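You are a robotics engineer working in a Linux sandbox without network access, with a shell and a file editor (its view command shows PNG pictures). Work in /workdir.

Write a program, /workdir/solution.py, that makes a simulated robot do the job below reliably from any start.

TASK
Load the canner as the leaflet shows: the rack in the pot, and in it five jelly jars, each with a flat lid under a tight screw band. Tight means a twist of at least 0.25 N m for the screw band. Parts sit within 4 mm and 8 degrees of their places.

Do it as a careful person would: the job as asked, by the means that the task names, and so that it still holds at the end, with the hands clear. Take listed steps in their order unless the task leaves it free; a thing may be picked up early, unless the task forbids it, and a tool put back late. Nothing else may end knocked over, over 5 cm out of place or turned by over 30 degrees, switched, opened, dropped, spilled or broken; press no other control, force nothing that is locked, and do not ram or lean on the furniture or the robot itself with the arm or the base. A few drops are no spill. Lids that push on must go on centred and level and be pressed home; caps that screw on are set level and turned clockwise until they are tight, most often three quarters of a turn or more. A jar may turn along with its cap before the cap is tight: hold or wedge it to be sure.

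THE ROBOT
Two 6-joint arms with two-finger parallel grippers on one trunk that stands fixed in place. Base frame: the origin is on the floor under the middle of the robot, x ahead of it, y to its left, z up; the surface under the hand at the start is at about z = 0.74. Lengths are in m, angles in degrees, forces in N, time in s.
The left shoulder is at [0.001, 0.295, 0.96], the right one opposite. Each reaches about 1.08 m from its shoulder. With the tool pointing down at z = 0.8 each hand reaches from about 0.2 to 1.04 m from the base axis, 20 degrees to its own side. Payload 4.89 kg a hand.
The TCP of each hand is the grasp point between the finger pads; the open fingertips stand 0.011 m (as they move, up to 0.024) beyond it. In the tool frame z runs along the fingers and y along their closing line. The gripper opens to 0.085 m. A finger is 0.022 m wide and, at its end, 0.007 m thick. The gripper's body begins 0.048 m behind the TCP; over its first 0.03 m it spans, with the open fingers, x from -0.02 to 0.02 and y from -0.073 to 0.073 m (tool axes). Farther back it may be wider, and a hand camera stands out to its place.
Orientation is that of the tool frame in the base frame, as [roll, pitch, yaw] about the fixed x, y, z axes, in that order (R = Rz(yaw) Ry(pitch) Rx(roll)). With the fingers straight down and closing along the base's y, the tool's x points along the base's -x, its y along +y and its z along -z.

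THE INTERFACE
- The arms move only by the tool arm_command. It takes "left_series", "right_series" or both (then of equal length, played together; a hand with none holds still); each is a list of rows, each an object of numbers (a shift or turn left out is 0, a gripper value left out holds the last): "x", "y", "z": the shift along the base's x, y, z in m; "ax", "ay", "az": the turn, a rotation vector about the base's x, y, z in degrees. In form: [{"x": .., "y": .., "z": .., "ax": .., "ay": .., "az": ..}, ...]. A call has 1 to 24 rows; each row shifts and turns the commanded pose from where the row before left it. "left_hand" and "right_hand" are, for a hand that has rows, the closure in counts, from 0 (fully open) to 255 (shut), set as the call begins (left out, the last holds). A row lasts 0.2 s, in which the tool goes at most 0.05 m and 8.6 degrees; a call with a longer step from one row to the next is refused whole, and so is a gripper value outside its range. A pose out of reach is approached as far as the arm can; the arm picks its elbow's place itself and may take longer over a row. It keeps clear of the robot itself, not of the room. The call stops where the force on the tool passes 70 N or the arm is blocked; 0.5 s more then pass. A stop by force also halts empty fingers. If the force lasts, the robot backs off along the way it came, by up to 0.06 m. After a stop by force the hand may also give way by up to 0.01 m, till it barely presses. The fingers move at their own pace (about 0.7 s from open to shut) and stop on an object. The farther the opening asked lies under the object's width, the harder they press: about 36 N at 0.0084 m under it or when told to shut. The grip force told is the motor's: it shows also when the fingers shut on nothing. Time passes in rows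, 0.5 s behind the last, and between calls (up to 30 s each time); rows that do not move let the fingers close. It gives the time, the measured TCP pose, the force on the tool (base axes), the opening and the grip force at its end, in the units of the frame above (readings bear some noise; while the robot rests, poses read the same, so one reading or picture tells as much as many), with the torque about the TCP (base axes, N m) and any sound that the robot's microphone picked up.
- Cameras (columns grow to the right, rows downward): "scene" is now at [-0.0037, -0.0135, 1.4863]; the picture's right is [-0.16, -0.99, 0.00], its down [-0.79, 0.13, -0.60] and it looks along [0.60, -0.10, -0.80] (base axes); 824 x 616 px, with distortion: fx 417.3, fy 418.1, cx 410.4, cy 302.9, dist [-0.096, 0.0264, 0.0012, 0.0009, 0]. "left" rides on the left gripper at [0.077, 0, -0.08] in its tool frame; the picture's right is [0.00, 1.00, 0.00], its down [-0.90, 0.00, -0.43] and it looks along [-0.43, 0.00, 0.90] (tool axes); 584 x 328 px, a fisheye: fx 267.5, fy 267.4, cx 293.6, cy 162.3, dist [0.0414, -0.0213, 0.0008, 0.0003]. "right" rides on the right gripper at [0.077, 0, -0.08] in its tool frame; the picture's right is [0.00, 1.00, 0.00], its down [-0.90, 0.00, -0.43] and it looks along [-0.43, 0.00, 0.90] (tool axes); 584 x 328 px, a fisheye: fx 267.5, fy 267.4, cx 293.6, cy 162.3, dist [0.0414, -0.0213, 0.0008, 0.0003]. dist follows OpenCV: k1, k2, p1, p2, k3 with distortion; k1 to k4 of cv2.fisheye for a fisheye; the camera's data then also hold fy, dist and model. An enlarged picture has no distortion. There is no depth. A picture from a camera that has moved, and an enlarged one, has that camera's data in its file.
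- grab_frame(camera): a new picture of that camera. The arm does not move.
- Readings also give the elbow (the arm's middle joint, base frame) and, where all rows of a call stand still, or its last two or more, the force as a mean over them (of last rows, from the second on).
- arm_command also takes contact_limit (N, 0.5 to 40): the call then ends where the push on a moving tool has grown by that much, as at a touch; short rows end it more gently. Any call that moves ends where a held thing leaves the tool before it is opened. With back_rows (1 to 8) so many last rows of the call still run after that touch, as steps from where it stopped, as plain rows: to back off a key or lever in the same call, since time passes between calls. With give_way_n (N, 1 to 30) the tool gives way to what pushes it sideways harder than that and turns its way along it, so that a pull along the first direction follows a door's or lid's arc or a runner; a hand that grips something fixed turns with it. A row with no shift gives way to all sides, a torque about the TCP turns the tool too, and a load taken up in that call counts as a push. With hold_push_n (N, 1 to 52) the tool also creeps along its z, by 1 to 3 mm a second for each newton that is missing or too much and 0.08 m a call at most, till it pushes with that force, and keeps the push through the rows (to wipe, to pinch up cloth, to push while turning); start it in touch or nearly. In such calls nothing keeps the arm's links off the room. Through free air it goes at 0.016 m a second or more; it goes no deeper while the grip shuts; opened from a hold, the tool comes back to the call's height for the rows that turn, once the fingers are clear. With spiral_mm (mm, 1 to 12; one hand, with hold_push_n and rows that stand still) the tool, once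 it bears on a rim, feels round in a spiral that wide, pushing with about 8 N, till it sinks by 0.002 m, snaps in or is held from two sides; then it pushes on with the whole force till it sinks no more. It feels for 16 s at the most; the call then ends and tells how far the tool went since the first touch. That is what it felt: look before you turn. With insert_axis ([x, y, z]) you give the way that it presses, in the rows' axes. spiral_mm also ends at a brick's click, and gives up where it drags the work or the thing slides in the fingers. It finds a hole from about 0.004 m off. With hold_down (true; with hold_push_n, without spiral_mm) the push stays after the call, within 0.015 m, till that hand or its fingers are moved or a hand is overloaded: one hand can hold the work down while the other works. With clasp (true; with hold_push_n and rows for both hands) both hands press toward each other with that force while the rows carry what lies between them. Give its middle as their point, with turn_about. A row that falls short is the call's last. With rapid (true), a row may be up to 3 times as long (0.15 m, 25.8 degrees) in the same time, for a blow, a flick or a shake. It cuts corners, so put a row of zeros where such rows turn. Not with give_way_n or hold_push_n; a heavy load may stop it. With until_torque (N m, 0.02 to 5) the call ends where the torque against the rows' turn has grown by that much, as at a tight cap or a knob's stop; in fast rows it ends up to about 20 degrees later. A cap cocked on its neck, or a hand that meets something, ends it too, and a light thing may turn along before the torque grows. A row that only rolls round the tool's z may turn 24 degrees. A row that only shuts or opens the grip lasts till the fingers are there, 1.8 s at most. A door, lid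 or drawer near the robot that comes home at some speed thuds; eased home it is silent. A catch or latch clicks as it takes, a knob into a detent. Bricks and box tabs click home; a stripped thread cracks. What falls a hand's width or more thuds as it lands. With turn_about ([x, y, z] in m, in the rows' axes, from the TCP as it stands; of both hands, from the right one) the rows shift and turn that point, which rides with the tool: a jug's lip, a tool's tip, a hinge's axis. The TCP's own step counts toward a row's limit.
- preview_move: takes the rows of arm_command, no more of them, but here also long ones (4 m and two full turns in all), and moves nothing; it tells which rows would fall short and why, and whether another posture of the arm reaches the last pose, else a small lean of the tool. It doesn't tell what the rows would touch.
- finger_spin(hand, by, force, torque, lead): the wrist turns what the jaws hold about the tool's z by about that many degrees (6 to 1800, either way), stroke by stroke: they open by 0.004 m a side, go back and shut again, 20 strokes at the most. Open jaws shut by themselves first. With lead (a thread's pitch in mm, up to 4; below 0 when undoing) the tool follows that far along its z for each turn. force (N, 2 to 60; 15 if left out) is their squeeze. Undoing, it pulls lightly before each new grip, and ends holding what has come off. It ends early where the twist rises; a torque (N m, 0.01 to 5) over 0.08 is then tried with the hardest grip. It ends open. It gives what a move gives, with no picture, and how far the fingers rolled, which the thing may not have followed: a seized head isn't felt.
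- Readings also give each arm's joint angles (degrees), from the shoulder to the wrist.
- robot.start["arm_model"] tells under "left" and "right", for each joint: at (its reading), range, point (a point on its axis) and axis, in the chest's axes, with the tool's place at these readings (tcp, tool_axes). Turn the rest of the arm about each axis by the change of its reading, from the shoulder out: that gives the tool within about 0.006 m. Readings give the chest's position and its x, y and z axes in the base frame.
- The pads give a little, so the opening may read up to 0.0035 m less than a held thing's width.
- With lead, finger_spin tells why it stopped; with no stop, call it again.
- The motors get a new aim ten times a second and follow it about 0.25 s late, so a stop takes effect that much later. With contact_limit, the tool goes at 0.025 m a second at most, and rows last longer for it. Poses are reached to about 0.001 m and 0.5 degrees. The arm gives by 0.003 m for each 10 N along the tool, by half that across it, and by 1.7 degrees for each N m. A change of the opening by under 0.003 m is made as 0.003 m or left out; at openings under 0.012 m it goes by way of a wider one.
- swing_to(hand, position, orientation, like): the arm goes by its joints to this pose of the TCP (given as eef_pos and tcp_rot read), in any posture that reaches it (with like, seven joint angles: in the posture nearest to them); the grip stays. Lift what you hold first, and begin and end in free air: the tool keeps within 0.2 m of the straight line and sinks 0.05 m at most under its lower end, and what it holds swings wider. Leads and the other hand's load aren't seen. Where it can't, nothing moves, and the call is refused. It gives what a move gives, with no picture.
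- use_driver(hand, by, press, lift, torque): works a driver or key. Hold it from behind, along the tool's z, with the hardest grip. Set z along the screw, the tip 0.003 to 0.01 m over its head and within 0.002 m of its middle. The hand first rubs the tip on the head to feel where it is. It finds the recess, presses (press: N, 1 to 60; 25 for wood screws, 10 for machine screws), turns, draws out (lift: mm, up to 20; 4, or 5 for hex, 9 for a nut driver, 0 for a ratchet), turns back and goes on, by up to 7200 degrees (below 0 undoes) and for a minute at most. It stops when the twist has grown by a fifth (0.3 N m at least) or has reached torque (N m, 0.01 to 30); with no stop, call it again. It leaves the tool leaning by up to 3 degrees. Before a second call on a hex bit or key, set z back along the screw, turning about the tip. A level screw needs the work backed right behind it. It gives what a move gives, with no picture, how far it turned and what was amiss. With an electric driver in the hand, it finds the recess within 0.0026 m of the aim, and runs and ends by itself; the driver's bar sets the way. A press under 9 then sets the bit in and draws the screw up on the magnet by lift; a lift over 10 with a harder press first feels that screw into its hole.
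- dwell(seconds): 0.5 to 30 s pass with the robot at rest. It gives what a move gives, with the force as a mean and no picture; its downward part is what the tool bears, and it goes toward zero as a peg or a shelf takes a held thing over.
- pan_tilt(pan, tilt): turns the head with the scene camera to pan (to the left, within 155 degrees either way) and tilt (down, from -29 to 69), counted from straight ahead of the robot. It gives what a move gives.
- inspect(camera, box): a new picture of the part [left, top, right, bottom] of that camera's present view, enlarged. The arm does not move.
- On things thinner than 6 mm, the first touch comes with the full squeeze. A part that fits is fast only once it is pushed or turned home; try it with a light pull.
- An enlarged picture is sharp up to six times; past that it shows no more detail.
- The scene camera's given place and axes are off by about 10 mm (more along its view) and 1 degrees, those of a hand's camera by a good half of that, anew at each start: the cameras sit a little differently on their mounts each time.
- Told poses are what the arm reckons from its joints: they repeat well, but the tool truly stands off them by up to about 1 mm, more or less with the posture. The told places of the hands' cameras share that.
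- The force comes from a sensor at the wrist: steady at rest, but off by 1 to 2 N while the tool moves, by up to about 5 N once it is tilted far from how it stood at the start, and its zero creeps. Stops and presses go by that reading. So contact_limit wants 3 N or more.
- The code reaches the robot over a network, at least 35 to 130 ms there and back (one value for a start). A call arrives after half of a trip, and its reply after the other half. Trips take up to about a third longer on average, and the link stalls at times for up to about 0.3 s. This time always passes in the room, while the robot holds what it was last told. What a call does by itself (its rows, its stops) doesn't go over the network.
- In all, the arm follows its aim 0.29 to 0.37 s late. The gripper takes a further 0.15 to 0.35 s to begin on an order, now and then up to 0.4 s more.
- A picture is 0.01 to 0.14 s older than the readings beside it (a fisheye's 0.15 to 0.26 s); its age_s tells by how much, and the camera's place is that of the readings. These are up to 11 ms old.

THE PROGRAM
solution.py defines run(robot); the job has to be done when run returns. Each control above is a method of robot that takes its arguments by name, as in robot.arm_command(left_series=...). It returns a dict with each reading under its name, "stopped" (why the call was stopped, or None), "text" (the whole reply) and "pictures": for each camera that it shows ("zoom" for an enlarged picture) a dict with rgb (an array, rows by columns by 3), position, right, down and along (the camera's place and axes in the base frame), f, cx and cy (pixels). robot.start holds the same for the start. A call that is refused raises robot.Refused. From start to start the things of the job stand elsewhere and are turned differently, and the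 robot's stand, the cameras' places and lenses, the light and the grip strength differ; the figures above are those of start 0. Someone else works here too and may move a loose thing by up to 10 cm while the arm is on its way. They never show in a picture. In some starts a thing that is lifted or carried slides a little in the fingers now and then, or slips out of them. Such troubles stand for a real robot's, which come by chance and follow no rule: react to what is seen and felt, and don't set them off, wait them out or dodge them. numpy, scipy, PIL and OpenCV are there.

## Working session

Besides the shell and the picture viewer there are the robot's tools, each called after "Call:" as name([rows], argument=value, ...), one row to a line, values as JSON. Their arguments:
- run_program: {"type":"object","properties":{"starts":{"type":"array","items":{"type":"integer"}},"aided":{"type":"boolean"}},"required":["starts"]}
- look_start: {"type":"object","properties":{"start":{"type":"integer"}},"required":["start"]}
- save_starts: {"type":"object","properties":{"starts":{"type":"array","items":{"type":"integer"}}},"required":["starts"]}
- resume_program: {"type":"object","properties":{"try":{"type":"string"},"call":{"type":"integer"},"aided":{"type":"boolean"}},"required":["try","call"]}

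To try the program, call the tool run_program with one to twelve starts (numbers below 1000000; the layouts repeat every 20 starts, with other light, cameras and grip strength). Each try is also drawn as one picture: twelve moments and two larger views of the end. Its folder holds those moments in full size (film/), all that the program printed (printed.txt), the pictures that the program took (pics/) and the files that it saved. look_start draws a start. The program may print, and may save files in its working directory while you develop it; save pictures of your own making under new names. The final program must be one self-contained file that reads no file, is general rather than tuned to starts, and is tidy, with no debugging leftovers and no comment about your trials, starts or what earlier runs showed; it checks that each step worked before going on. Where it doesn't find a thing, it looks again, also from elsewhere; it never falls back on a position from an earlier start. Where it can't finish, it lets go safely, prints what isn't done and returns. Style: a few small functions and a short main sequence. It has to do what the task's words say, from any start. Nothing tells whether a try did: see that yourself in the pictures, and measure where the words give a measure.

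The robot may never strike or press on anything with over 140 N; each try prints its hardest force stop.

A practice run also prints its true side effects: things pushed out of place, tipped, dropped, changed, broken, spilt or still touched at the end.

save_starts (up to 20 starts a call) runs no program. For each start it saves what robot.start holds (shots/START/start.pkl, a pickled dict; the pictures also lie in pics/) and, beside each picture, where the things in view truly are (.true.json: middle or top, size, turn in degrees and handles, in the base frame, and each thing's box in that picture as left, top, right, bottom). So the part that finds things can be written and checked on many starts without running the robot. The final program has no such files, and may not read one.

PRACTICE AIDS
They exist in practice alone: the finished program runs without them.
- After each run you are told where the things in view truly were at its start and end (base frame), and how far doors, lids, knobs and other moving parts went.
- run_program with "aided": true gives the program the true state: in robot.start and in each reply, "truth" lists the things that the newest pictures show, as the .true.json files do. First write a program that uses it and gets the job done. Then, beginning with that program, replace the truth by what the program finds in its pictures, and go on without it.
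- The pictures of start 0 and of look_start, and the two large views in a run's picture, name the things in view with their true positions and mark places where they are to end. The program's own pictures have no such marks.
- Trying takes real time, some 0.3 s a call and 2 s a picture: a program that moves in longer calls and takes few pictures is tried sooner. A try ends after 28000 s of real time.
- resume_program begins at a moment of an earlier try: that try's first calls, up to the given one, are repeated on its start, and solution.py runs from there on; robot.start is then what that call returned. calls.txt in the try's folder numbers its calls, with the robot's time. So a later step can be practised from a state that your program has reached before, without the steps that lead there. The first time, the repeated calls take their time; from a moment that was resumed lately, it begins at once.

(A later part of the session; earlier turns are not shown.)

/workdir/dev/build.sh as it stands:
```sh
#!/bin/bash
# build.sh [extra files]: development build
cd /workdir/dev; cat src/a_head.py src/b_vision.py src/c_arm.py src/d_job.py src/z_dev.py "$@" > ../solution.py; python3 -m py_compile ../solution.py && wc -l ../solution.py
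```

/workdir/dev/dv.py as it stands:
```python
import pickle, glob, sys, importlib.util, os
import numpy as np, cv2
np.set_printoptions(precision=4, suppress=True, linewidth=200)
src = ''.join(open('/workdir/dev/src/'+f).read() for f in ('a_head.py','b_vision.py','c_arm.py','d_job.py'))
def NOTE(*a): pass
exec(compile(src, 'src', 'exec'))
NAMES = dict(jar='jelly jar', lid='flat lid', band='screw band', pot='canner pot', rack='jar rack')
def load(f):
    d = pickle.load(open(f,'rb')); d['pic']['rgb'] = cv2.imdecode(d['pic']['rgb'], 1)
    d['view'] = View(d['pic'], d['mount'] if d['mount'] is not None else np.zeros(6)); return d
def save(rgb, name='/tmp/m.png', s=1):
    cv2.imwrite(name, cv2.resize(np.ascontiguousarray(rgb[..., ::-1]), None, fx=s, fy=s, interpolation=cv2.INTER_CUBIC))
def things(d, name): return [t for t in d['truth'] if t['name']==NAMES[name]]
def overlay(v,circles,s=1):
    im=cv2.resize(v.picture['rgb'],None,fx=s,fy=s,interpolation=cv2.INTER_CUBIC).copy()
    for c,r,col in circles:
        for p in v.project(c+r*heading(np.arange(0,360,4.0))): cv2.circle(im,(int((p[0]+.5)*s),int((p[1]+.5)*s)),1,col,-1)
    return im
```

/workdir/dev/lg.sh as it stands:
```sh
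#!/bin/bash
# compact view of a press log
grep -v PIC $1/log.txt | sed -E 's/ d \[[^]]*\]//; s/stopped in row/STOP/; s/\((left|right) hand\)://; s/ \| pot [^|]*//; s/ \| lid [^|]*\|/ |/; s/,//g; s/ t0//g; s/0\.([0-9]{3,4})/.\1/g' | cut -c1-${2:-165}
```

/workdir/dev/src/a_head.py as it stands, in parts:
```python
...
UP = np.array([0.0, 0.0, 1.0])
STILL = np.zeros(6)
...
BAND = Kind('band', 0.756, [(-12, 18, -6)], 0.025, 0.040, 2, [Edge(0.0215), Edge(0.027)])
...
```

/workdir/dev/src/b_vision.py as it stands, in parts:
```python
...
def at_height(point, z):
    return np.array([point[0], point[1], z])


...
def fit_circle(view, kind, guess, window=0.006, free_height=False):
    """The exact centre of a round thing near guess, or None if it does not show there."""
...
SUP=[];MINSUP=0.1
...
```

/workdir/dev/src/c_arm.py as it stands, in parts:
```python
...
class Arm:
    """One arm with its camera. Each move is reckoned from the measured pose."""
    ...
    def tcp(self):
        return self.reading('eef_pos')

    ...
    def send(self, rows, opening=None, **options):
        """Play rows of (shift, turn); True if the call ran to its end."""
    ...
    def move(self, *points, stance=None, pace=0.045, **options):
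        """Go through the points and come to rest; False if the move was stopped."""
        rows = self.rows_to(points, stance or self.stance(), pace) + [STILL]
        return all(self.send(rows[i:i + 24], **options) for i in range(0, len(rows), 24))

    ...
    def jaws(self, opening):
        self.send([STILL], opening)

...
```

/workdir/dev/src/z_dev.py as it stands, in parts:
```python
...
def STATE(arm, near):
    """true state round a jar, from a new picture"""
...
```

```bash
cd /workdir/dev; cat > l2.py <<'E'
exec(open('dv.py').read())
for n in (225,227,229,235):
    d=load(f'../runs/018_start17/v{n:04d}.pkl')
    print(n)
    for t in d['truth']:
        if n in (225,229) or 'band' in t['name']: print('  ',{k:t[k] for k in t if k in('name','centre','size','yaw','tilt')})
ims=[cv2.resize(load(f'../runs/018_start17/v{n:04d}.pkl')['pic']['rgb'],(584,584)) for n in (229,235,274,301,307,335)]
save(np.vstack([np.hstack(ims[:3]),np.hstack(ims[3:])]))
E
python3 l2.py
```

```text
225
   {'name': 'canner pot', 'centre': [0.807, -0.067, 0.79], 'size': [0.304, 0.254, 0.101], 'yaw': -99.0, 'tilt': 0}
   {'name': 'jar rack', 'centre': [0.807, -0.066, 0.814], 'size': [0.236, 0.236, 0.14], 'yaw': -99.0, 'tilt': 0}
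   {'name': 'jelly jar', 'centre': [0.884, -0.078, 0.793], 'size': [0.058, 0.058, 0.078], 'yaw': -67.0, 'tilt': 0}
   {'name': 'flat lid', 'centre': [0.844, 0.005, 0.833], 'size': [0.052, 0.052, 0.002], 'yaw': -92.0, 'tilt': 0}
   {'name': 'jelly jar', 'centre': [0.843, 0.003, 0.793], 'size': [0.058, 0.058, 0.078], 'yaw': -94.0, 'tilt': 0}
   {'name': 'flat lid', 'centre': [0.754, -0.012, 0.833], 'size': [0.052, 0.052, 0.002], 'yaw': -89.0, 'tilt': 0}
   {'name': 'jelly jar', 'centre': [0.752, -0.011, 0.793], 'size': [0.058, 0.058, 0.078], 'yaw': -170.0, 'tilt': 0}
   {'name': 'flat lid', 'centre': [0.886, -0.078, 0.833], 'size': [0.052, 0.052, 0.002], 'yaw': -91.0, 'tilt': 0}
   {'name': 'jelly jar', 'centre': [0.82, -0.143, 0.793], 'size': [0.058, 0.058, 0.078], 'yaw': -138.0, 'tilt': 0}
   {'name': 'flat lid', 'centre': [0.821, -0.145, 0.833], 'size': [0.052, 0.052, 0.002], 'yaw': -87.0, 'tilt': 0}
   {'name': 'jelly jar', 'centre': [0.738, -0.102, 0.793], 'size': [0.058, 0.058, 0.078], 'yaw': 56.0, 'tilt': 0}
   {'name': 'flat lid', 'centre': [0.741, -0.101, 0.833], 'size': [0.052, 0.052, 0.002], 'yaw': -92.0, 'tilt': 0}
   {'name': 'screw band', 'centre': [0.599, -0.021, 0.748], 'size': [0.059, 0.059, 0.016], 'yaw': -96.0, 'tilt': 0}
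   {'name': 'screw band', 'centre': [0.608, 0.073, 0.748], 'size': [0.059, 0.059, 0.016], 'yaw': -96.0, 'tilt': 0}
   {'name': 'screw band', 'centre': [0.594, 0.161, 0.748], 'size': [0.059, 0.059, 0.016], 'yaw': -90.0, 'tilt': 0}
   {'name': 'screw band', 'centre': [0.624, 0.259, 0.748], 'size': [0.059, 0.059, 0.016], 'yaw': -99.0, 'tilt': 0}
227
   {'name': 'screw band', 'centre': [0.599, -0.021, 0.748], 'size': [0.059, 0.059, 0.016], 'yaw': -96.0, 'tilt': 0}
   {'name': 'screw band', 'centre': [0.608, 0.073, 0.748], 'size': [0.059, 0.059, 0.016], 'yaw': -96.0, 'tilt': 0}
   {'name': 'screw band', 'centre': [0.594, 0.161, 0.748], 'size': [0.059, 0.059, 0.016], 'yaw': -90.0, 'tilt': 0}
   {'name': 'screw band', 'centre': [0.624, 0.259, 0.748], 'size': [0.059, 0.059, 0.016], 'yaw': -99.0, 'tilt': 0}
229
   {'name': 'canner pot', 'centre': [0.807, -0.067, 0.79], 'size': [0.304, 0.254, 0.101], 'yaw': -99.0, 'tilt': 0}
   {'name': 'jar rack', 'centre': [0.807, -0.066, 0.814], 'size': [0.236, 0.236, 0.14], 'yaw': -99.0, 'tilt': 0}
   {'name': 'jelly jar', 'centre': [0.884, -0.078, 0.793], 'size': [0.058, 0.058, 0.078], 'yaw': -67.0, 'tilt': 0}
   {'name': 'flat lid', 'centre': [0.844, 0.005, 0.833], 'size': [0.052, 0.052, 0.002], 'yaw': -92.0, 'tilt': 0}
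   {'name': 'jelly jar', 'centre': [0.843, 0.003, 0.793], 'size': [0.058, 0.058, 0.078], 'yaw': -94.0, 'tilt': 0}
   {'name': 'flat lid', 'centre': [0.754, -0.012, 0.833], 'size': [0.052, 0.052, 0.002], 'yaw': -89.0, 'tilt': 0}
   {'name': 'jelly jar', 'centre': [0.752, -0.011, 0.793], 'size': [0.058, 0.058, 0.078], 'yaw': -170.0, 'tilt': 0}
   {'name': 'flat lid', 'centre': [0.886, -0.078, 0.833], 'size': [0.052, 0.052, 0.002], 'yaw': -91.0, 'tilt': 0}
   {'name': 'jelly jar', 'centre': [0.82, -0.143, 0.793], 'size': [0.058, 0.058, 0.078], 'yaw': -138.0, 'tilt': 0}
   {'name': 'flat lid', 'centre': [0.821, -0.145, 0.833], 'size': [0.052, 0.052, 0.002], 'yaw': -87.0, 'tilt': 0}
   {'name': 'jelly jar', 'centre': [0.738, -0.102, 0.793], 'size': [0.058, 0.058, 0.078], 'yaw': 56.0, 'tilt': 0}
   {'name': 'flat lid', 'centre': [0.741, -0.101, 0.833], 'size': [0.052, 0.052, 0.002], 'yaw': -92.0, 'tilt': 0}
   {'name': 'screw band', 'centre': [0.599, -0.021, 0.748], 'size': [0.059, 0.059, 0.016], 'yaw': -96.0, 'tilt': 0}
   {'name': 'screw band', 'centre': [0.608, 0.073, 0.748], 'size': [0.059, 0.059, 0.016], 'yaw': -96.0, 'tilt': 0}
   {'name': 'screw band', 'centre': [0.594, 0.161, 0.748], 'size': [0.059, 0.059, 0.016], 'yaw': -90.0, 'tilt': 0}
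   {'name': 'screw band', 'centre': [0.624, 0.259, 0.748], 'size': [0.059, 0.059, 0.016], 'yaw': -99.0, 'tilt': 0}
235
   {'name': 'screw band', 'centre': [0.599, -0.021, 0.748], 'size': [0.059, 0.059, 0.016], 'yaw': -96.0, 'tilt': 0}
   {'name': 'screw band', 'centre': [0.608, 0.073, 0.748], 'size': [0.059, 0.059, 0.016], 'yaw': -96.0, 'tilt': 0}
   {'name': 'screw band', 'centre': [0.594, 0.161, 0.748], 'size': [0.059, 0.059, 0.016], 'yaw': -90.0, 'tilt': 0}
   {'name': 'screw band', 'centre': [0.624, 0.259, 0.748], 'size': [0.059, 0.059, 0.016], 'yaw': -99.0, 'tilt': 0}
```

View /tmp/m.png

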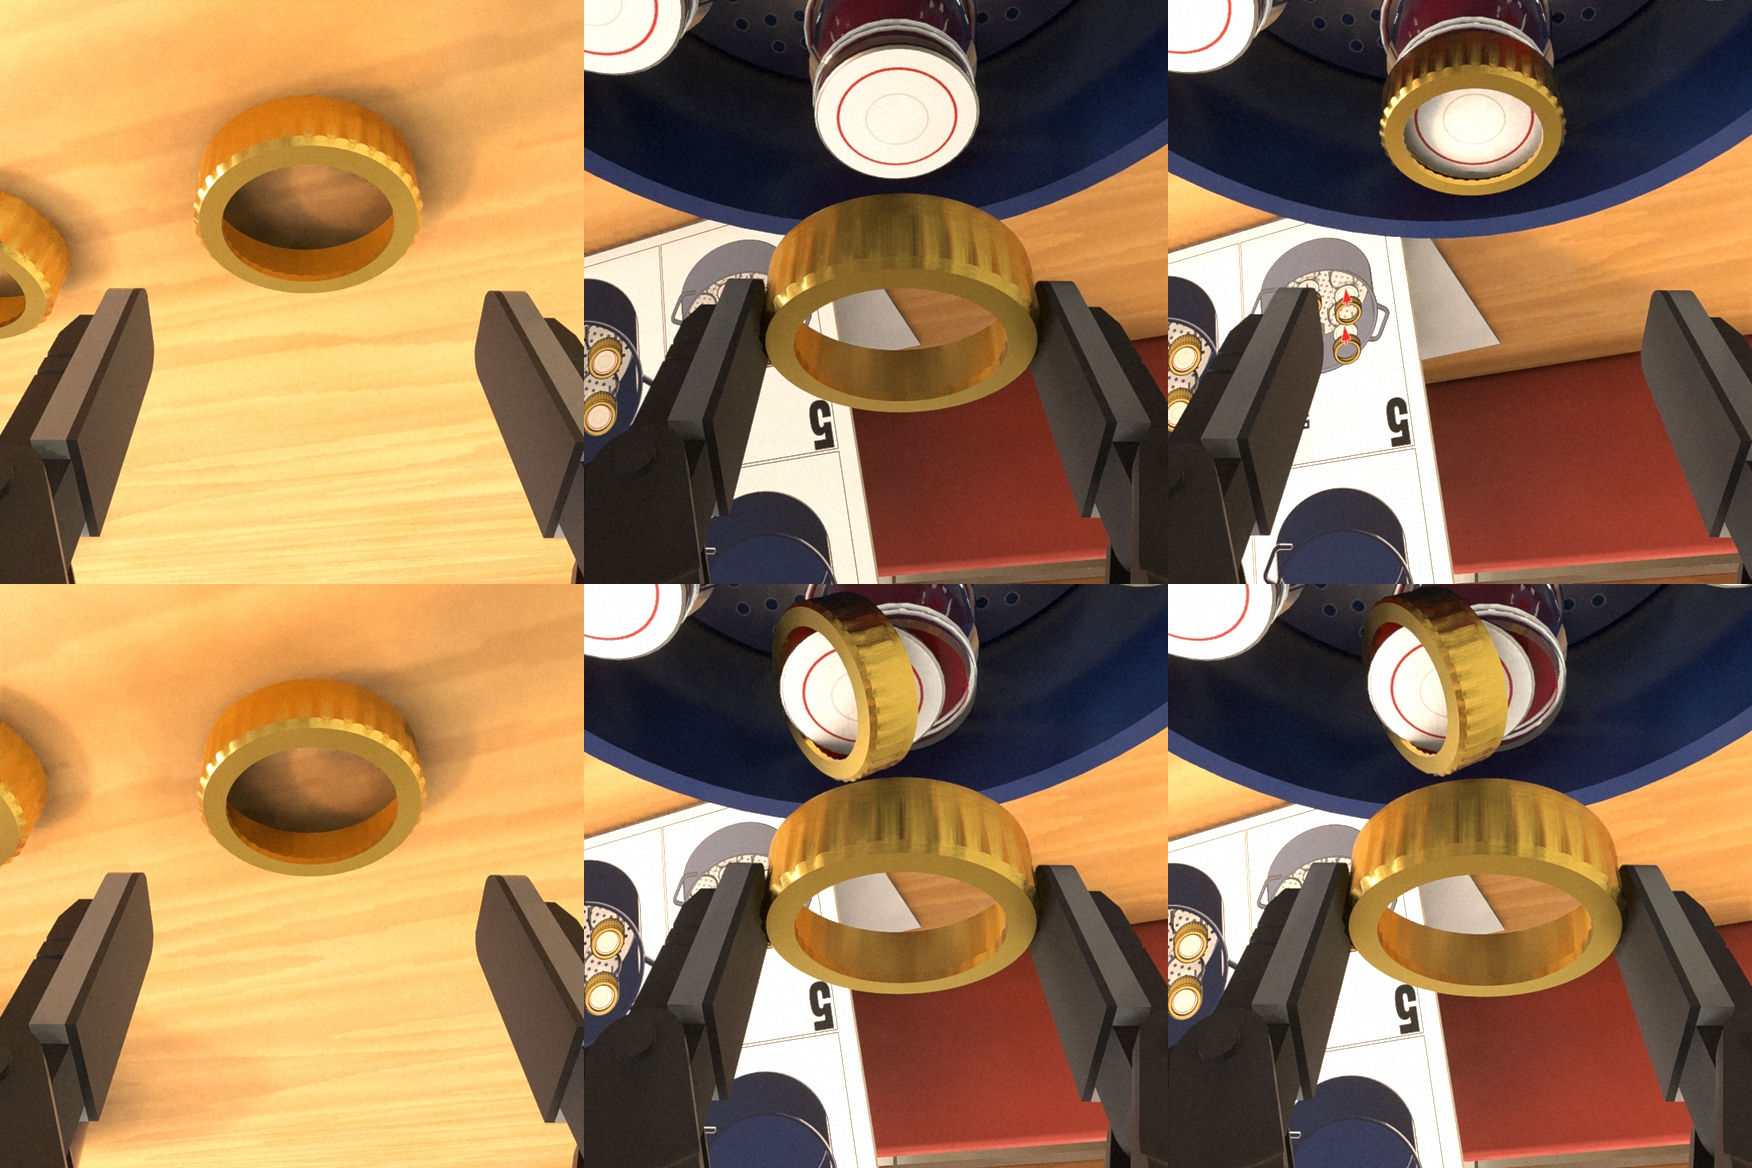

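```bash
cd /workdir/dev; cat > l3.py <<'E'
import re, numpy as np, glob
np.set_printoptions(precision=2, suppress=True, linewidth=200)
for f in glob.glob('../runs/018_start*/log.txt'):
    E={'l':np.zeros(3),'r':np.zeros(3)}; es=[];ds=[];pairs=[]
    for line in open(f):
        m=re.match(r'\s*(\d+)\s+([\d.]+) ([lr]) (\d+) (\{.*\})? ?\[([^]]*)\] d \[([^]]*)\]',line)
        if not m: continue
        s=m[3]; d=np.array(m[7].split(),float)
        if 'stopped' in line or np.abs(d).max()>2.5: E[s]=np.zeros(3); continue
        prev=E[s].copy(); E[s]=E[s]+d
        if int(m[4])>1: es.append(E[s].copy()); ds.append(d); pairs.append((prev,E[s].copy()))
        if '17' in f and 100<int(m[1])<135: print(m[1],s,m[4],m[5],d,E[s])
    es=np.array(es);ds=np.array(ds);p=np.array(pairs)
    print(f,len(es),'e sd',es.std(0),'mean',es.mean(0),'d sd',ds.std(0),'corr',[round(np.corrcoef(p[:,0,i],p[:,1,i])[0,1],2) for i in range(3)])
E
python3 l3.py; grep -n "" ../runs/005_start0/calls.txt | sed -n 60,100p | cut -c1-200
```

```text
../runs/018_start3/log.txt 74 e sd [0.78 0.66 0.4 ] mean [ 0.25 -0.14 -0.15] d sd [0.4  0.45 0.4 ] corr [np.float64(0.87), np.float64(0.75), np.float64(0.49)]
102 r 12 {'hand': 40} [ 0.2 -0.1  0.3] [-0.5 -0.4 -0.1]
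104 r 3 None [ 0.3 -0.3 -0.8] [-0.2 -0.7 -0.9]
106 r 2 {'hand': 40} [ 0.4 -0.3  0.7] [ 0.2 -1.  -0.2]
107 r 9 {'contact_limit': 4} [-0.1 -0.1 -0.2] [ 0.1 -1.1 -0.4]
108 r 1 {'hand': 112} [ 0.2 -0.2  0.1] [ 0.3 -1.3 -0.3]
109 r 4 None [-0.2  0.9 -1.1] [ 0.1 -0.4 -1.4]
110 r 10 None [-0.1 -0.7  0.3] [ 0.  -1.1 -1.1]
113 r 3 None [-0.2 -0.   0.3] [-0.2 -1.1 -0.8]
115 r 1 {'hand': 40} [0.  0.  0.1] [0.  0.  0.1]
116 r 4 None [-0.4 -0.1  0.3] [-0.4 -0.1  0.4]
118 r 12 None [ 0.4  0.4 -0.1] [0.  0.3 0.3]
120 r 14 {'hand': 40} [ 0.9 -1.1 -0.8] [ 0.9 -0.8 -0.5]
122 r 3 None [-0.4 -0.1  0.2] [ 0.5 -0.9 -0.3]
124 r 2 {'hand': 40} [0.6 0.2 0.1] [ 1.1 -0.7 -0.2]
125 r 9 {'contact_limit': 4} [-0.3  0.1  0.4] [ 0.8 -0.6  0.2]
126 r 1 {'hand': 112} [0.1 0.  0.2] [ 0.9 -0.6  0.4]
127 r 4 None [ 0.1  0.3 -0.3] [ 1.  -0.3  0.1]
128 r 12 None [ 0.7 -0.4 -0.3] [ 1.7 -0.7 -0.2]
131 r 3 None [-0.5 -0.3 -0.5] [ 1.2 -1.  -0.7]
133 r 1 {'hand': 40} [ 0.1 -0.1  0. ] [ 0.1 -0.1  0. ]
134 r 4 None [0.  0.3 0.3] [0.1 0.2 0.3]
../runs/018_start17/log.txt 188 e sd [0.52 0.56 0.73] mean [ 0.09 -0.12  0.04] d sd [0.44 0.46 0.5 ] corr [np.float64(0.6), np.float64(0.61), np.float64(0.75)]
../runs/018_start14/log.txt 74 e sd [0.88 0.8  0.45] mean [-0.2  -0.09  0.31] d sd [0.42 0.45 0.44] corr [np.float64(0.88), np.float64(0.83), np.float64(0.53)]
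60:60 72.0 s arm_command
61:61 72.2 s inspect
62:62 73.5 s arm_command
63:63 74.6 s arm_command
64:64 75.7 s arm_command
65:65 77.5 s arm_command
66:66 77.6 s inspect
67:67 78.8 s arm_command
68:68 80.1 s arm_command
69:69 80.2 s inspect
70:70 82.3 s arm_command
71:71 85.0 s arm_command
72:72 86.1 s arm_command
73:73 87.2 s arm_command
74:74 88.5 s arm_command
75:75 88.6 s inspect
76:76 89.7 s arm_command
77:77 90.9 s arm_command
78:78 92.0 s arm_command
79:79 93.9 s arm_command
80:80 95.6 s arm_command
81:81 95.7 s inspect
82:82 98.8 s arm_command
83:83 100.0 s arm_command
84:84 101.0 s arm_command
85:85 101.2 s inspect
86:86 102.5 s arm_command
87:87 103.6 s arm_command
88:88 106.1 s arm_command
89:89 106.3 s inspect
```

```bash
cd /workdir/dev; cat > l4.py <<'E'
import re, numpy as np, glob
np.set_printoptions(precision=2, suppress=True, linewidth=200)
X=[];Y=[];N=[];L=[]
for f in glob.glob('../runs/01[378]_start*/log.txt'):
    H={'l':[],'r':[]}; last={}
    for line in open(f):
        m=re.match(r'\s*(\d+)\s+([\d.]+) ([lr]) (\d+) (\{.*\})? ?\[([^]]*)\] d \[([^]]*)\]',line)
        if not m: continue
        s=m[3]; d=np.array(m[7].split(),float); p=np.array(m[6].split(',' if ',' in m[6] else None),float)
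        mv=p-last.get(s,p); last[s]=p
        if 'stopped' in line or np.abs(d).max()>2.5: H[s]=[]; continue
        if int(m[4])==1:
            if H[s]: H[s][-1]=H[s][-1]+d
            continue
        if len(H[s])>=3: X.append(H[s][-3:][::-1]); Y.append(d); N.append('contact' in line); L.append(np.linalg.norm(mv))
        H[s].append(d)
X=np.array(X);Y=np.array(Y);N=np.array(N);L=np.array(L)
for name,sel in (('all',L>-1),('contact',N),('short',L<0.03),('long',L>0.1)):
  for i in range(3):
    c=np.linalg.lstsq(X[sel,:,i],Y[sel,i],rcond=None)[0]
    print(name,sel.sum(),i,c,'sd',Y[sel,i].std().round(2),'res',(Y[sel,i]-X[sel,:,i]@c).std().round(2))
E
python3 l4.py
```

```text
all 380 0 [0.15 0.23 0.22] sd 0.53 res 0.48
all 380 1 [0.14 0.36 0.24] sd 0.58 res 0.48
all 380 2 [-0.22  0.13  0.17] sd 0.43 res 0.41
contact 46 0 [0.19 0.33 0.08] sd 0.5 res 0.41
contact 46 1 [0.21 0.38 0.22] sd 0.55 res 0.41
contact 46 2 [-0.29  0.01 -0.  ] sd 0.41 res 0.39
short 103 0 [0.24 0.3  0.31] sd 0.53 res 0.45
short 103 1 [0.23 0.36 0.29] sd 0.56 res 0.43
short 103 2 [-0.13  0.24  0.25] sd 0.45 res 0.42
long 114 0 [0.15 0.24 0.13] sd 0.57 res 0.53
long 114 1 [0.06 0.32 0.26] sd 0.63 res 0.53
long 114 2 [-0.27  0.05  0.18] sd 0.43 res 0.41
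```

```bash
cd /workdir/dev; sed -i 's/01\[378\]/018/' l4.py; python3 l4.py; sed -n 60,135p ../runs/005_start0/printed.txt | cut -c1-200 | head -60; ls ../runs/005_start0 ../runs/016_start0 | head -30
```

```text
all 205 0 [-0.41 -0.22 -0.08] sd 0.43 res 0.39
all 205 1 [-0.5  -0.25 -0.13] sd 0.45 res 0.4
all 205 2 [-0.5  -0.22 -0.06] sd 0.46 res 0.4
contact 31 0 [-0.56 -0.12 -0.16] sd 0.38 res 0.3
contact 31 1 [-0.79 -0.5  -0.25] sd 0.35 res 0.26
contact 31 2 [-0.74 -0.59 -0.58] sd 0.42 res 0.31
short 54 0 [0.   0.02 0.28] sd 0.39 res 0.38
short 54 1 [-0.5  -0.27 -0.07] sd 0.39 res 0.35
short 54 2 [-0.74 -0.35 -0.07] sd 0.49 res 0.4
long 79 0 [-0.68 -0.48 -0.19] sd 0.45 res 0.37
long 79 1 [-0.5  -0.29 -0.31] sd 0.49 res 0.44
long 79 2 [-0.52 -0.2  -0.02] sd 0.46 res 0.39
../runs/005_start0:
calls.txt
film
film.png
log.txt
pics
printed.txt
shot_001_knob.pkl
shot_002_rackheld.pkl
shot_003_rackover.pkl
shot_004_rackin.pkl
shot_005_rackdone.pkl
shot_006_jarpre.pkl
shot_007_jarheld.pkl
shot_008_jarover.pkl
shot_009_jarin.pkl
shot_010_jardone.pkl
shot_011_lidpre.pkl
shot_012_lidheld.pkl
shot_013_lidover.pkl
shot_014_lidin.pkl
shot_015_liddone.pkl
shot_016_bandpre.pkl
shot_017_bandheld.pkl
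shot_018_bandover.pkl
shot_019_bandin.pkl
solution.py

../runs/016_start0:
calls.txt
```

```bash
cd /workdir/dev; cat > l2.py <<'E'
exec(open('dv.py').read())
d=load('../runs/018_start17/v0274.pkl'); v=d['view']
print(things(d,'lid'), things(d,'jar')[0])
a=np.array([0.8786,-0.0748,0.8415]); b=np.array([0.8855,-0.077,0.8415])
ims=[overlay(v,[(a,0.0215,(0,255,0)),(a,0.027,(0,255,0))],2)[:560,300:900],overlay(v,[(b,0.0215,(0,255,0)),(b,0.027,(0,255,0)),(at_height(b,0.834),0.018,(0,255,255))],2)[:560,300:900]]
print(fit_circle(v,BAND,b,free_height=True),SUP)
print(fit_circle(v,BAND,b+0.006*UP,free_height=True),SUP)
d=load('../runs/018_start17/v0280.pkl'); ims.append(cv2.resize(d['pic']['rgb'],(560,560)))
save(np.hstack(ims))
E
python3 l2.py
```

```text
[{'name': 'flat lid', 'centre': [0.844, 0.005, 0.833], 'size': [0.052, 0.052, 0.002], 'yaw': -92.0, 'tilt': 0, 'foot_top_z': [0.832, 0.834]}, {'name': 'flat lid', 'centre': [0.754, -0.012, 0.833], 'size': [0.052, 0.052, 0.002], 'yaw': -89.0, 'tilt': 0, 'foot_top_z': [0.832, 0.834]}, {'name': 'flat lid', 'centre': [0.887, -0.077, 0.833], 'size': [0.052, 0.052, 0.002], 'yaw': -91.0, 'tilt': 0, 'foot_top_z': [0.832, 0.834]}, {'name': 'flat lid', 'centre': [0.821, -0.145, 0.833], 'size': [0.052, 0.052, 0.002], 'yaw': -87.0, 'tilt': 0, 'foot_top_z': [0.832, 0.834]}, {'name': 'flat lid', 'centre': [0.741, -0.101, 0.833], 'size': [0.052, 0.052, 0.002], 'yaw': -92.0, 'tilt': 0, 'foot_top_z': [0.832, 0.834]}] {'name': 'jelly jar', 'centre': [0.884, -0.077, 0.793], 'size': [0.058, 0.058, 0.078], 'yaw': -67.0, 'tilt': 0, 'foot_top_z': [0.754, 0.832]}
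[ 0.878  -0.0745  0.8502] [np.float32(0.6977283)]
[ 0.878  -0.0744  0.8502] [np.float32(0.70134795)]
```

View /tmp/m.png

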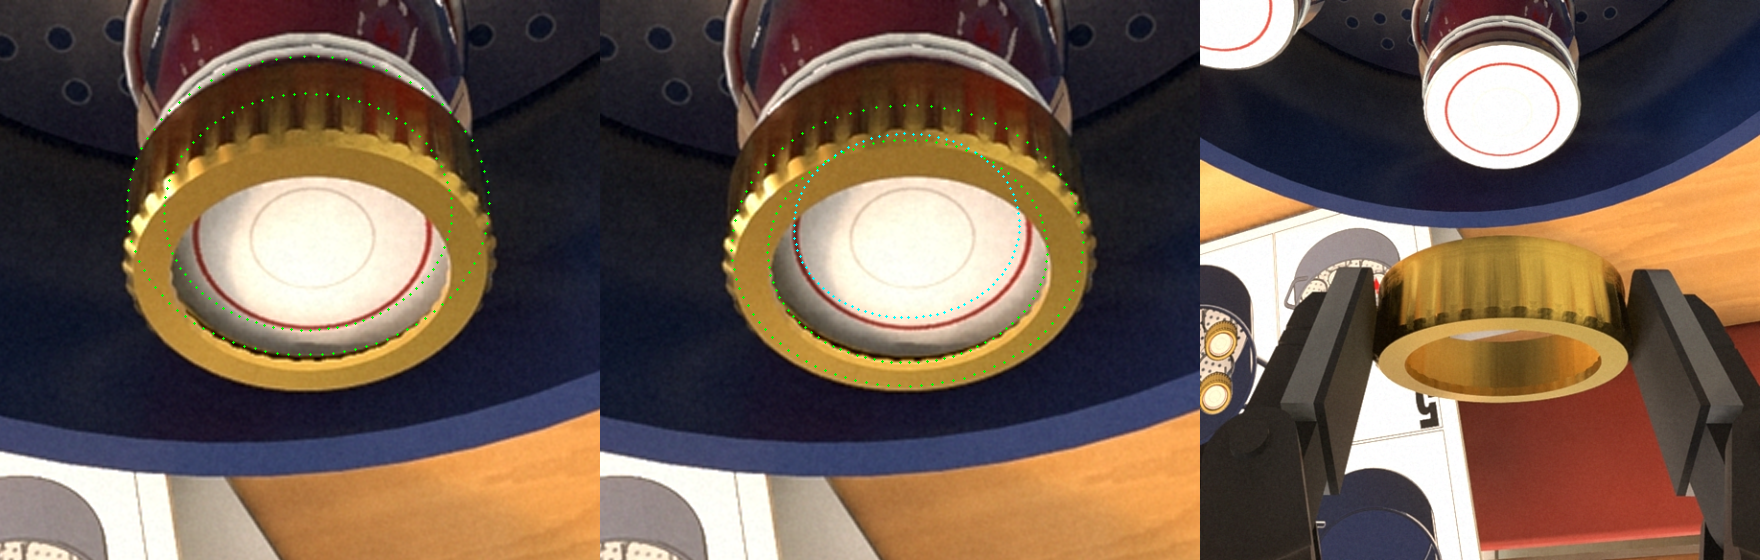

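```bash
cd /workdir/dev; cat > x2.py <<'E'


def experiment(robot):
    robot.start = dict(robot.dwell(seconds=0.5)); robot.start['pictures'] = {}
    arm = Arm(robot, 'left')
    base = arm.tcp
    STATE(arm, base)
    for dx, dy in ((0, 0), (0, 1), (0, 1.5), (0, 2), (0, 2.5), (0, -1), (0, -1.5), (0, -2), (0, -2.5), (1, 0), (-1, 0), (1.5, 0), (-1.5, 0), (2, 0), (-2, 0), (0, 0)):
        goal = base + np.array([dx, dy, 0]) / 1000
        arm.move(arm.tcp + 0.004 * UP, at_height(arm.tcp, base[2] + 0.012), goal + 0.012 * UP, pace=0.01)
        arm.move(goal - 0.003 * UP, pace=0.002, contact_limit=3)
        NOTE('offset', dx, dy, np.round((arm.tcp - base) * 1000, 1))
        STATE(arm, base)
E
./build.sh x2.py
```

```text
970 ../solution.py
```

Call:
resume_program(try="005_start0", call=89, aided=true)

```text
start 0: the program ran to its end; ended at 156 s after 51 calls; force stops 0; side effects: sk band1 is still touched; picture: runs/019_start0/film.png
truly, at the start (base frame, m): canner pot middle [0.617, -0.112, 0.79], turned -86.0 degrees; jar rack middle [0.636, 0.226, 0.81], turned -86.0 degrees; jelly jar middle [0.404, -0.206, 0.779], turned -89.0 degrees; flat lid middle [0.689, -0.354, 0.763], turned -80.0 degrees; jelly jar middle [0.369, -0.292, 0.779], turned 113.0 degrees; flat lid middle [0.704, -0.437, 0.763], turned -80.0 degrees; jelly jar middle [0.438, -0.403, 0.779], turned -143.0 degrees; flat lid middle [0.72, -0.521, 0.763], turned -80.0 degrees; jelly jar middle [0.488, -0.526, 0.779], turned 44.0 degrees; flat lid middle [0.614, -0.41, 0.763], turned -80.0 degrees; jelly jar middle [0.479, -0.627, 0.779], turned -16.0 degrees; flat lid middle [0.629, -0.495, 0.763], turned -80.0 degrees; screw band middle [0.399, -0.106, 0.748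], turned -105.0 degrees; screw band middle [0.431, -0.016, 0.748], turned -91.0 degrees; screw band middle [0.409, 0.086, 0.748], turned 26.0 degrees; screw band middle [0.57, 0.426, 0.748], turned 94.0 degrees
truly, at the end (base frame, m): canner pot middle [0.617, -0.112, 0.79], turned -86.0 degrees; jar rack middle [0.618, -0.111, 0.814], turned -86.0 degrees; jelly jar middle [0.404, -0.206, 0.779], turned -89.0 degrees; flat lid middle [0.689, -0.354, 0.763], turned -80.0 degrees; jelly jar middle [0.369, -0.292, 0.779], turned 113.0 degrees; flat lid middle [0.704, -0.437, 0.763], turned -80.0 degrees; jelly jar middle [0.558, -0.16, 0.793], turned -105.0 degrees; flat lid middle [0.72, -0.521, 0.763], turned -80.0 degrees; jelly jar middle [0.488, -0.526, 0.779], turned 44.0 degrees; flat lid middle [0.558, -0.162, 0.833], turned -33.0 degrees; jelly jar middle [0.479, -0.627, 0.779], turned -16.0 degrees; flat lid middle [0.629, -0.495, 0.763], turned -80.0 degrees; screw band middle [0.399, -0.106, 0.748], turned -105.0 degrees; screw band middle [0.558, -0.163, 0.839], turned -15.0 degrees; screw band middle [0.409, 0.086, 0.748], turned 26.0 degrees; screw band middle [0.405, 0.241, 0.748], turned 72.0 degrees
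```

```bash
cd /workdir/runs; grep -E "offset|TRUE|Error|real" 019_start0/log.txt | sed -E 's/ \| pot [^|]*//; s/ \| rack [^R]*//' | cut -c1-200; ../dev/lg.sh 019_start0 170 | grep contact
```

```text
   TRUE jar [0.558, -0.163, 0.793] y-104 t0 | lid [0.558, -0.162, 0.833] y-39 t0 | band [0.558, -0.163, 0.833] y-10 t0| rack [0.617, -0.112, 0.814] y-86 t0 REL 94
  # offset 0 0 [-0.3  0.2  4.8]
   TRUE jar [0.557, -0.162, 0.793] y-104 t0 | lid [0.558, -0.162, 0.833] y-39 t0 | band [0.558, -0.162, 0.838] y-9 t1| rack [0.617, -0.112, 0.814] y-86 t0 REL 95
  # offset 0 1 [0. 1. 5.]
   TRUE jar [0.557, -0.162, 0.793] y-104 t0 | lid [0.558, -0.161, 0.833] y-38 t0 | band [0.559, -0.161, 0.838] y-9 t0| rack [0.617, -0.112, 0.814] y-86 t0 REL 95
  # offset 0 1.5 [-0.4  0.8  0.3]
   TRUE jar [0.558, -0.162, 0.793] y-103 t0 | lid [0.558, -0.162, 0.833] y-39 t0 | band [0.558, -0.161, 0.834] y-10 t0| rack [0.618, -0.112, 0.814] y-86 t0 REL 93
  # offset 0 2 [-0.3  2.7  5. ]
   TRUE jar [0.558, -0.161, 0.793] y-104 t0 | lid [0.559, -0.16, 0.833] y-39 t0 | band [0.558, -0.159, 0.839] y-11 t3| rack [0.618, -0.112, 0.814] y-86 t0 REL 93
  # offset 0 2.5 [0.3 2.3 3.6]
   TRUE jar [0.559, -0.16, 0.793] y-105 t0 | lid [0.559, -0.16, 0.833] y-32 t0 | band [0.559, -0.16, 0.837] y-13 t2| rack [0.618, -0.111, 0.814] y-86 t0 REL 92
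  # offset 0 -1 [-0.3 -0.6  8. ]
   TRUE jar [0.559, -0.16, 0.793] y-105 t0 | lid [0.559, -0.16, 0.833] y-32 t0 | band [0.558, -0.163, 0.842] y-13 t2| rack [0.618, -0.111, 0.814] y-86 t0 REL 92
  # offset 0 -1.5 [-0.1 -1.7  8.1]
   TRUE jar [0.559, -0.16, 0.793] y-105 t0 | lid [0.559, -0.16, 0.833] y-32 t0 | band [0.558, -0.164, 0.842] y-13 t3| rack [0.618, -0.111, 0.814] y-86 t0 REL 92
  # offset 0 -2 [-0.3 -2.6  8.2]
   TRUE jar [0.559, -0.16, 0.793] y-105 t0 | lid [0.558, -0.161, 0.833] y-32 t0 | band [0.558, -0.165, 0.842] y-14 t3| rack [0.618, -0.111, 0.814] y-86 t0 REL 91
  # offset 0 -2.5 [ 0.  -2.1  8.4]
   TRUE jar [0.559, -0.16, 0.793] y-105 t0 | lid [0.558, -0.161, 0.833] y-32 t0 | band [0.559, -0.165, 0.842] y-14 t3| rack [0.618, -0.111, 0.814] y-86 t0 REL 91
  # offset 1 0 [ 1.5 -0.3  8.8]
   TRUE jar [0.559, -0.16, 0.793] y-105 t0 | lid [0.558, -0.161, 0.834] y-32 t2 | band [0.56, -0.163, 0.842] y-14 t3| rack [0.618, -0.111, 0.814] y-86 t0 REL 91
  # offset -1 0 [-1.2  0.1  6.9]
   TRUE jar [0.559, -0.16, 0.793] y-105 t0 | lid [0.557, -0.161, 0.833] y-33 t0 | band [0.557, -0.163, 0.841] y-14 t5| rack [0.618, -0.111, 0.814] y-86 t0 REL 91
  # offset 1.5 0 [ 1.4 -0.4  9.8]
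   TRUE jar [0.559, -0.16, 0.793] y-105 t0 | lid [0.557, -0.162, 0.833] y-33 t0 | band [0.56, -0.163, 0.843] y-14 t1| rack [0.618, -0.111, 0.814] y-86 t0 REL 91
  # offset -1.5 0 [-1.   0.4  3.1]
   TRUE jar [0.558, -0.16, 0.793] y-105 t0 | lid [0.557, -0.162, 0.833] y-32 t0 | band [0.557, -0.162, 0.837] y-14 t7| rack [0.618, -0.111, 0.814] y-86 t0 REL 91
  # offset 2 0 [2.3 0.3 8.3]
   TRUE jar [0.558, -0.16, 0.793] y-105 t0 | lid [0.558, -0.162, 0.833] y-33 t0 | band [0.561, -0.162, 0.842] y-14 t1| rack [0.618, -0.111, 0.814] y-86 t0 REL 91
  # offset -2 0 [-2.1 -0.2  8.6]
   TRUE jar [0.558, -0.16, 0.793] y-105 t0 | lid [0.558, -0.162, 0.833] y-33 t0 | band [0.556, -0.163, 0.843] y-14 t1| rack [0.618, -0.111, 0.814] y-86 t0 REL 91
  # offset 0 0 [-0.3  0.   5.3]
   TRUE jar [0.558, -0.16, 0.793] y-105 t0 | lid [0.558, -0.162, 0.833] y-33 t0 | band [0.558, -0.163, 0.839] y-15 t4| rack [0.618, -0.111, 0.814] y-86 t0 REL 90
real time 220.65308666229248 cpu 1.048801507
   5  110.9 l 9 {'contact_limit': 3} [.5581 -.1618 .8525] [-179.8 0.3 -100.1] F [0.1 -0.1 0.0] T [0.01 0.02 0.01] w .0591 24.8 STOP 6  the force on the tool changed by as
   8  114.0 l 9 {'contact_limit': 3} [.5584 -.161 .8527] [-179.7 0.3 -100.1] F [0.2 0.2 0.7] T [-0.03 0.03 0.03] w .0591 24.8 STOP 6  the force on the tool changed by as 
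  11  117.6 l 9 {'contact_limit': 3} [.558 -.1612 .848] [179.9 0.3 -100.1] F [-0.1 -0.1 1.3] T [0.03 -0.04 0.02] w .0591 25.0 STOP 8  the force on the tool changed by as 
  14  120.8 l 9 {'contact_limit': 3} [.5581 -.1593 .8527] [-179.6 0.2 -100.1] F [0.6 -0.4 0.2] T [0.05 0.08 0.02] w .0591 24.9 STOP 6  the force on the tool changed by as
  17  124.0 l 9 {'contact_limit': 3} [.5587 -.1597 .8513] [179.9 0.2 -100.1] F [0.4 0.0 0.5] T [0.01 0.06 0.01] w .0591 24.7 STOP 6  the force on the tool changed by as m
  20  126.9 l 9 {'contact_limit': 3} [.5581 -.1626 .8557] [179.9 0.2 -100.1] F [0.1 -0.3 0.8] T [0.04 0.02 0.02] w .0591 21.7 STOP 4  the force on the tool changed by as 
  23  129.6 l 9 {'contact_limit': 3} [.5583 -.1637 .8558] [179.9 0.2 -100.1] F [-0.4 0.0 1.3] T [0.02 -0.04 0.01] w .0591 21.8 STOP 4  the force on the tool changed by as
  26  132.3 l 9 {'contact_limit': 3} [.5581 -.1646 .8559] [179.9 0.2 -100.1] F [0.3 0.9 1.0] T [-0.11 0.04 0.01] w .0591 21.7 STOP 4  the force on the tool changed by as 
  29  135.0 l 9 {'contact_limit': 3} [.5584 -.1641 .8561] [-179.6 0.2 -100.1] F [-0.2 -0.1 1.0] T [0.02 -0.03 0.0] w .0591 21.4 STOP 4  the force on the tool changed by a
  32  137.6 l 9 {'contact_limit': 3} [.5599 -.1623 .8565] [179.9 0.2 -100.1] F [0.1 0.2 1.3] T [-0.03 0.01 0.01] w .0591 21.1 STOP 4  the force on the tool changed by as 
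  35  140.5 l 9 {'contact_limit': 3} [.5572 -.1619 .8546] [179.9 0.2 -100.1] F [0.0 -0.2 0.2] T [0.02 -0.02 0.01] w .0591 21.4 STOP 5  the force on the tool changed by as
  38  143.2 l 9 {'contact_limit': 3} [.5598 -.1624 .8575] [179.9 0.2 -100.1] F [-0.5 -0.3 0.5] T [0.04 -0.06 0.01] w .0591 21.3 STOP 4  the force on the tool changed by a
  41  146.5 l 9 {'contact_limit': 3} [.5574 -.1616 .8508] [179.8 0.2 -100.1] F [0.4 0.0 0.5] T [0.0 0.06 0.01] w .0591 21.2 STOP 7  the force on the tool changed by as mu
  44  149.5 l 9 {'contact_limit': 3} [.5607 -.1617 .856] [179.9 0.1 -100.0] F [0.4 -0.2 1.4] T [0.01 0.06 0.02] w .0588 21.5 STOP 4  the force on the tool changed by as m
  47  152.2 l 9 {'contact_limit': 3} [.5563 -.1622 .8563] [179.9 0.2 -100.1] F [0.2 -0.3 0.8] T [0.04 0.03 0.03] w .0588 21.0 STOP 4  the force on the tool changed by as 
  50  155.3 l 9 {'contact_limit': 3} [.5581 -.162 .853] [-179.6 0.2 -100.1] F [0.0 -0.1 0.5] T [0.01 0.0 0.01] w .0588 21.1 STOP 6  the force on the tool changed by as mu
```

```bash
cd /workdir/dev; cat > x2.py <<'E'


def experiment(robot):
    robot.start = dict(robot.dwell(seconds=0.5)); robot.start['pictures'] = {}
    arm = Arm(robot, 'left')
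    base = arm.tcp; z = base[2]
    STATE(arm, base)
    for dx, dy in ((0, 1), (1, 0), (0, -1), (-1, 0), (0, 1.6), (0, -1.6), (1.6, 0), (-1.6, 0), (0, 2.2), (0, -2.2), (2.2, 0), (-2.2, 0)):
        goal = base + np.array([dx, dy, 0]) / 1000
        arm.move(arm.tcp + 0.004 * UP, at_height(arm.tcp, z + 0.012), goal + 0.012 * UP, pace=0.01)
        arm.move(goal - 0.003 * UP, pace=0.005, contact_limit=4)
        NOTE('offset', dx, dy, np.round((arm.tcp - base) * 1000, 1))
        if arm.tcp[2] > z + 0.0015:
            STATE(arm, base)
            arm.move(goal - 0.006 * UP, pace=0.002, contact_limit=14)
            NOTE(' pushed', np.round((arm.tcp - base) * 1000, 1))
        if arm.tcp[2] > z + 0.0015:
            STATE(arm, base)
            arm.send([STILL] * 2, hold_push_n=10, spiral_mm=3)
            NOTE(' spiral', np.round((arm.tcp - base) * 1000, 1), arm.reply['text'][:300])
        STATE(arm, base)
        arm.jaws(0.064)
        STATE(arm, base)
        arm.move(at_height(arm.tcp, z))
        arm.jaws(0.050)
        base = at_height(arm.tcp, z)
E
./build.sh x2.py
```

```text
983 ../solution.py
```

Call:
resume_program(try="005_start0", call=89, aided=true)

```text
start 0: the program ran to its end; ended at 228 s after 99 calls; force stops 0; side effects: sk band1 is still touched; picture: runs/020_start0/film.png
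truly, at the start (base frame, m): canner pot middle [0.617, -0.112, 0.79], turned -86.0 degrees; jar rack middle [0.636, 0.226, 0.81], turned -86.0 degrees; jelly jar middle [0.404, -0.206, 0.779], turned -89.0 degrees; flat lid middle [0.689, -0.354, 0.763], turned -80.0 degrees; jelly jar middle [0.369, -0.292, 0.779], turned 113.0 degrees; flat lid middle [0.704, -0.437, 0.763], turned -80.0 degrees; jelly jar middle [0.438, -0.403, 0.779], turned -143.0 degrees; flat lid middle [0.72, -0.521, 0.763], turned -80.0 degrees; jelly jar middle [0.488, -0.526, 0.779], turned 44.0 degrees; flat lid middle [0.614, -0.41, 0.763], turned -80.0 degrees; jelly jar middle [0.479, -0.627, 0.779], turned -16.0 degrees; flat lid middle [0.629, -0.495, 0.763], turned -80.0 degrees; screw band middle [0.399, -0.106, 0.748], turned -105.0 degrees; screw band middle [0.431, -0.016, 0.748], turned -91.0 degrees; screw band middle [0.409, 0.086, 0.748], turned 26.0 degrees; screw band middle [0.57, 0.426, 0.748], turned 94.0 degrees
truly, at the end (base frame, m): canner pot middle [0.617, -0.112, 0.79], turned -86.0 degrees; jar rack middle [0.621, -0.115, 0.814], turned -85.0 degrees; jelly jar middle [0.404, -0.206, 0.779], turned -89.0 degrees; flat lid middle [0.689, -0.354, 0.763], turned -80.0 degrees; jelly jar middle [0.369, -0.292, 0.779], turned 113.0 degrees; flat lid middle [0.704, -0.437, 0.763], turned -80.0 degrees; jelly jar middle [0.561, -0.166, 0.793], turned -101.0 degrees; flat lid middle [0.72, -0.521, 0.763], turned -80.0 degrees; jelly jar middle [0.488, -0.526, 0.779], turned 44.0 degrees; flat lid middle [0.561, -0.166, 0.833], turned -32.0 degrees; jelly jar middle [0.479, -0.627, 0.779], turned -16.0 degrees; flat lid middle [0.629, -0.495, 0.763], turned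 -80.0 degrees; screw band middle [0.399, -0.106, 0.748], turned -105.0 degrees; screw band middle [0.561, -0.166, 0.833], turned -22.0 degrees; screw band middle [0.409, 0.086, 0.748], turned 26.0 degrees; screw band middle [0.405, 0.241, 0.748], turned 72.0 degrees
```

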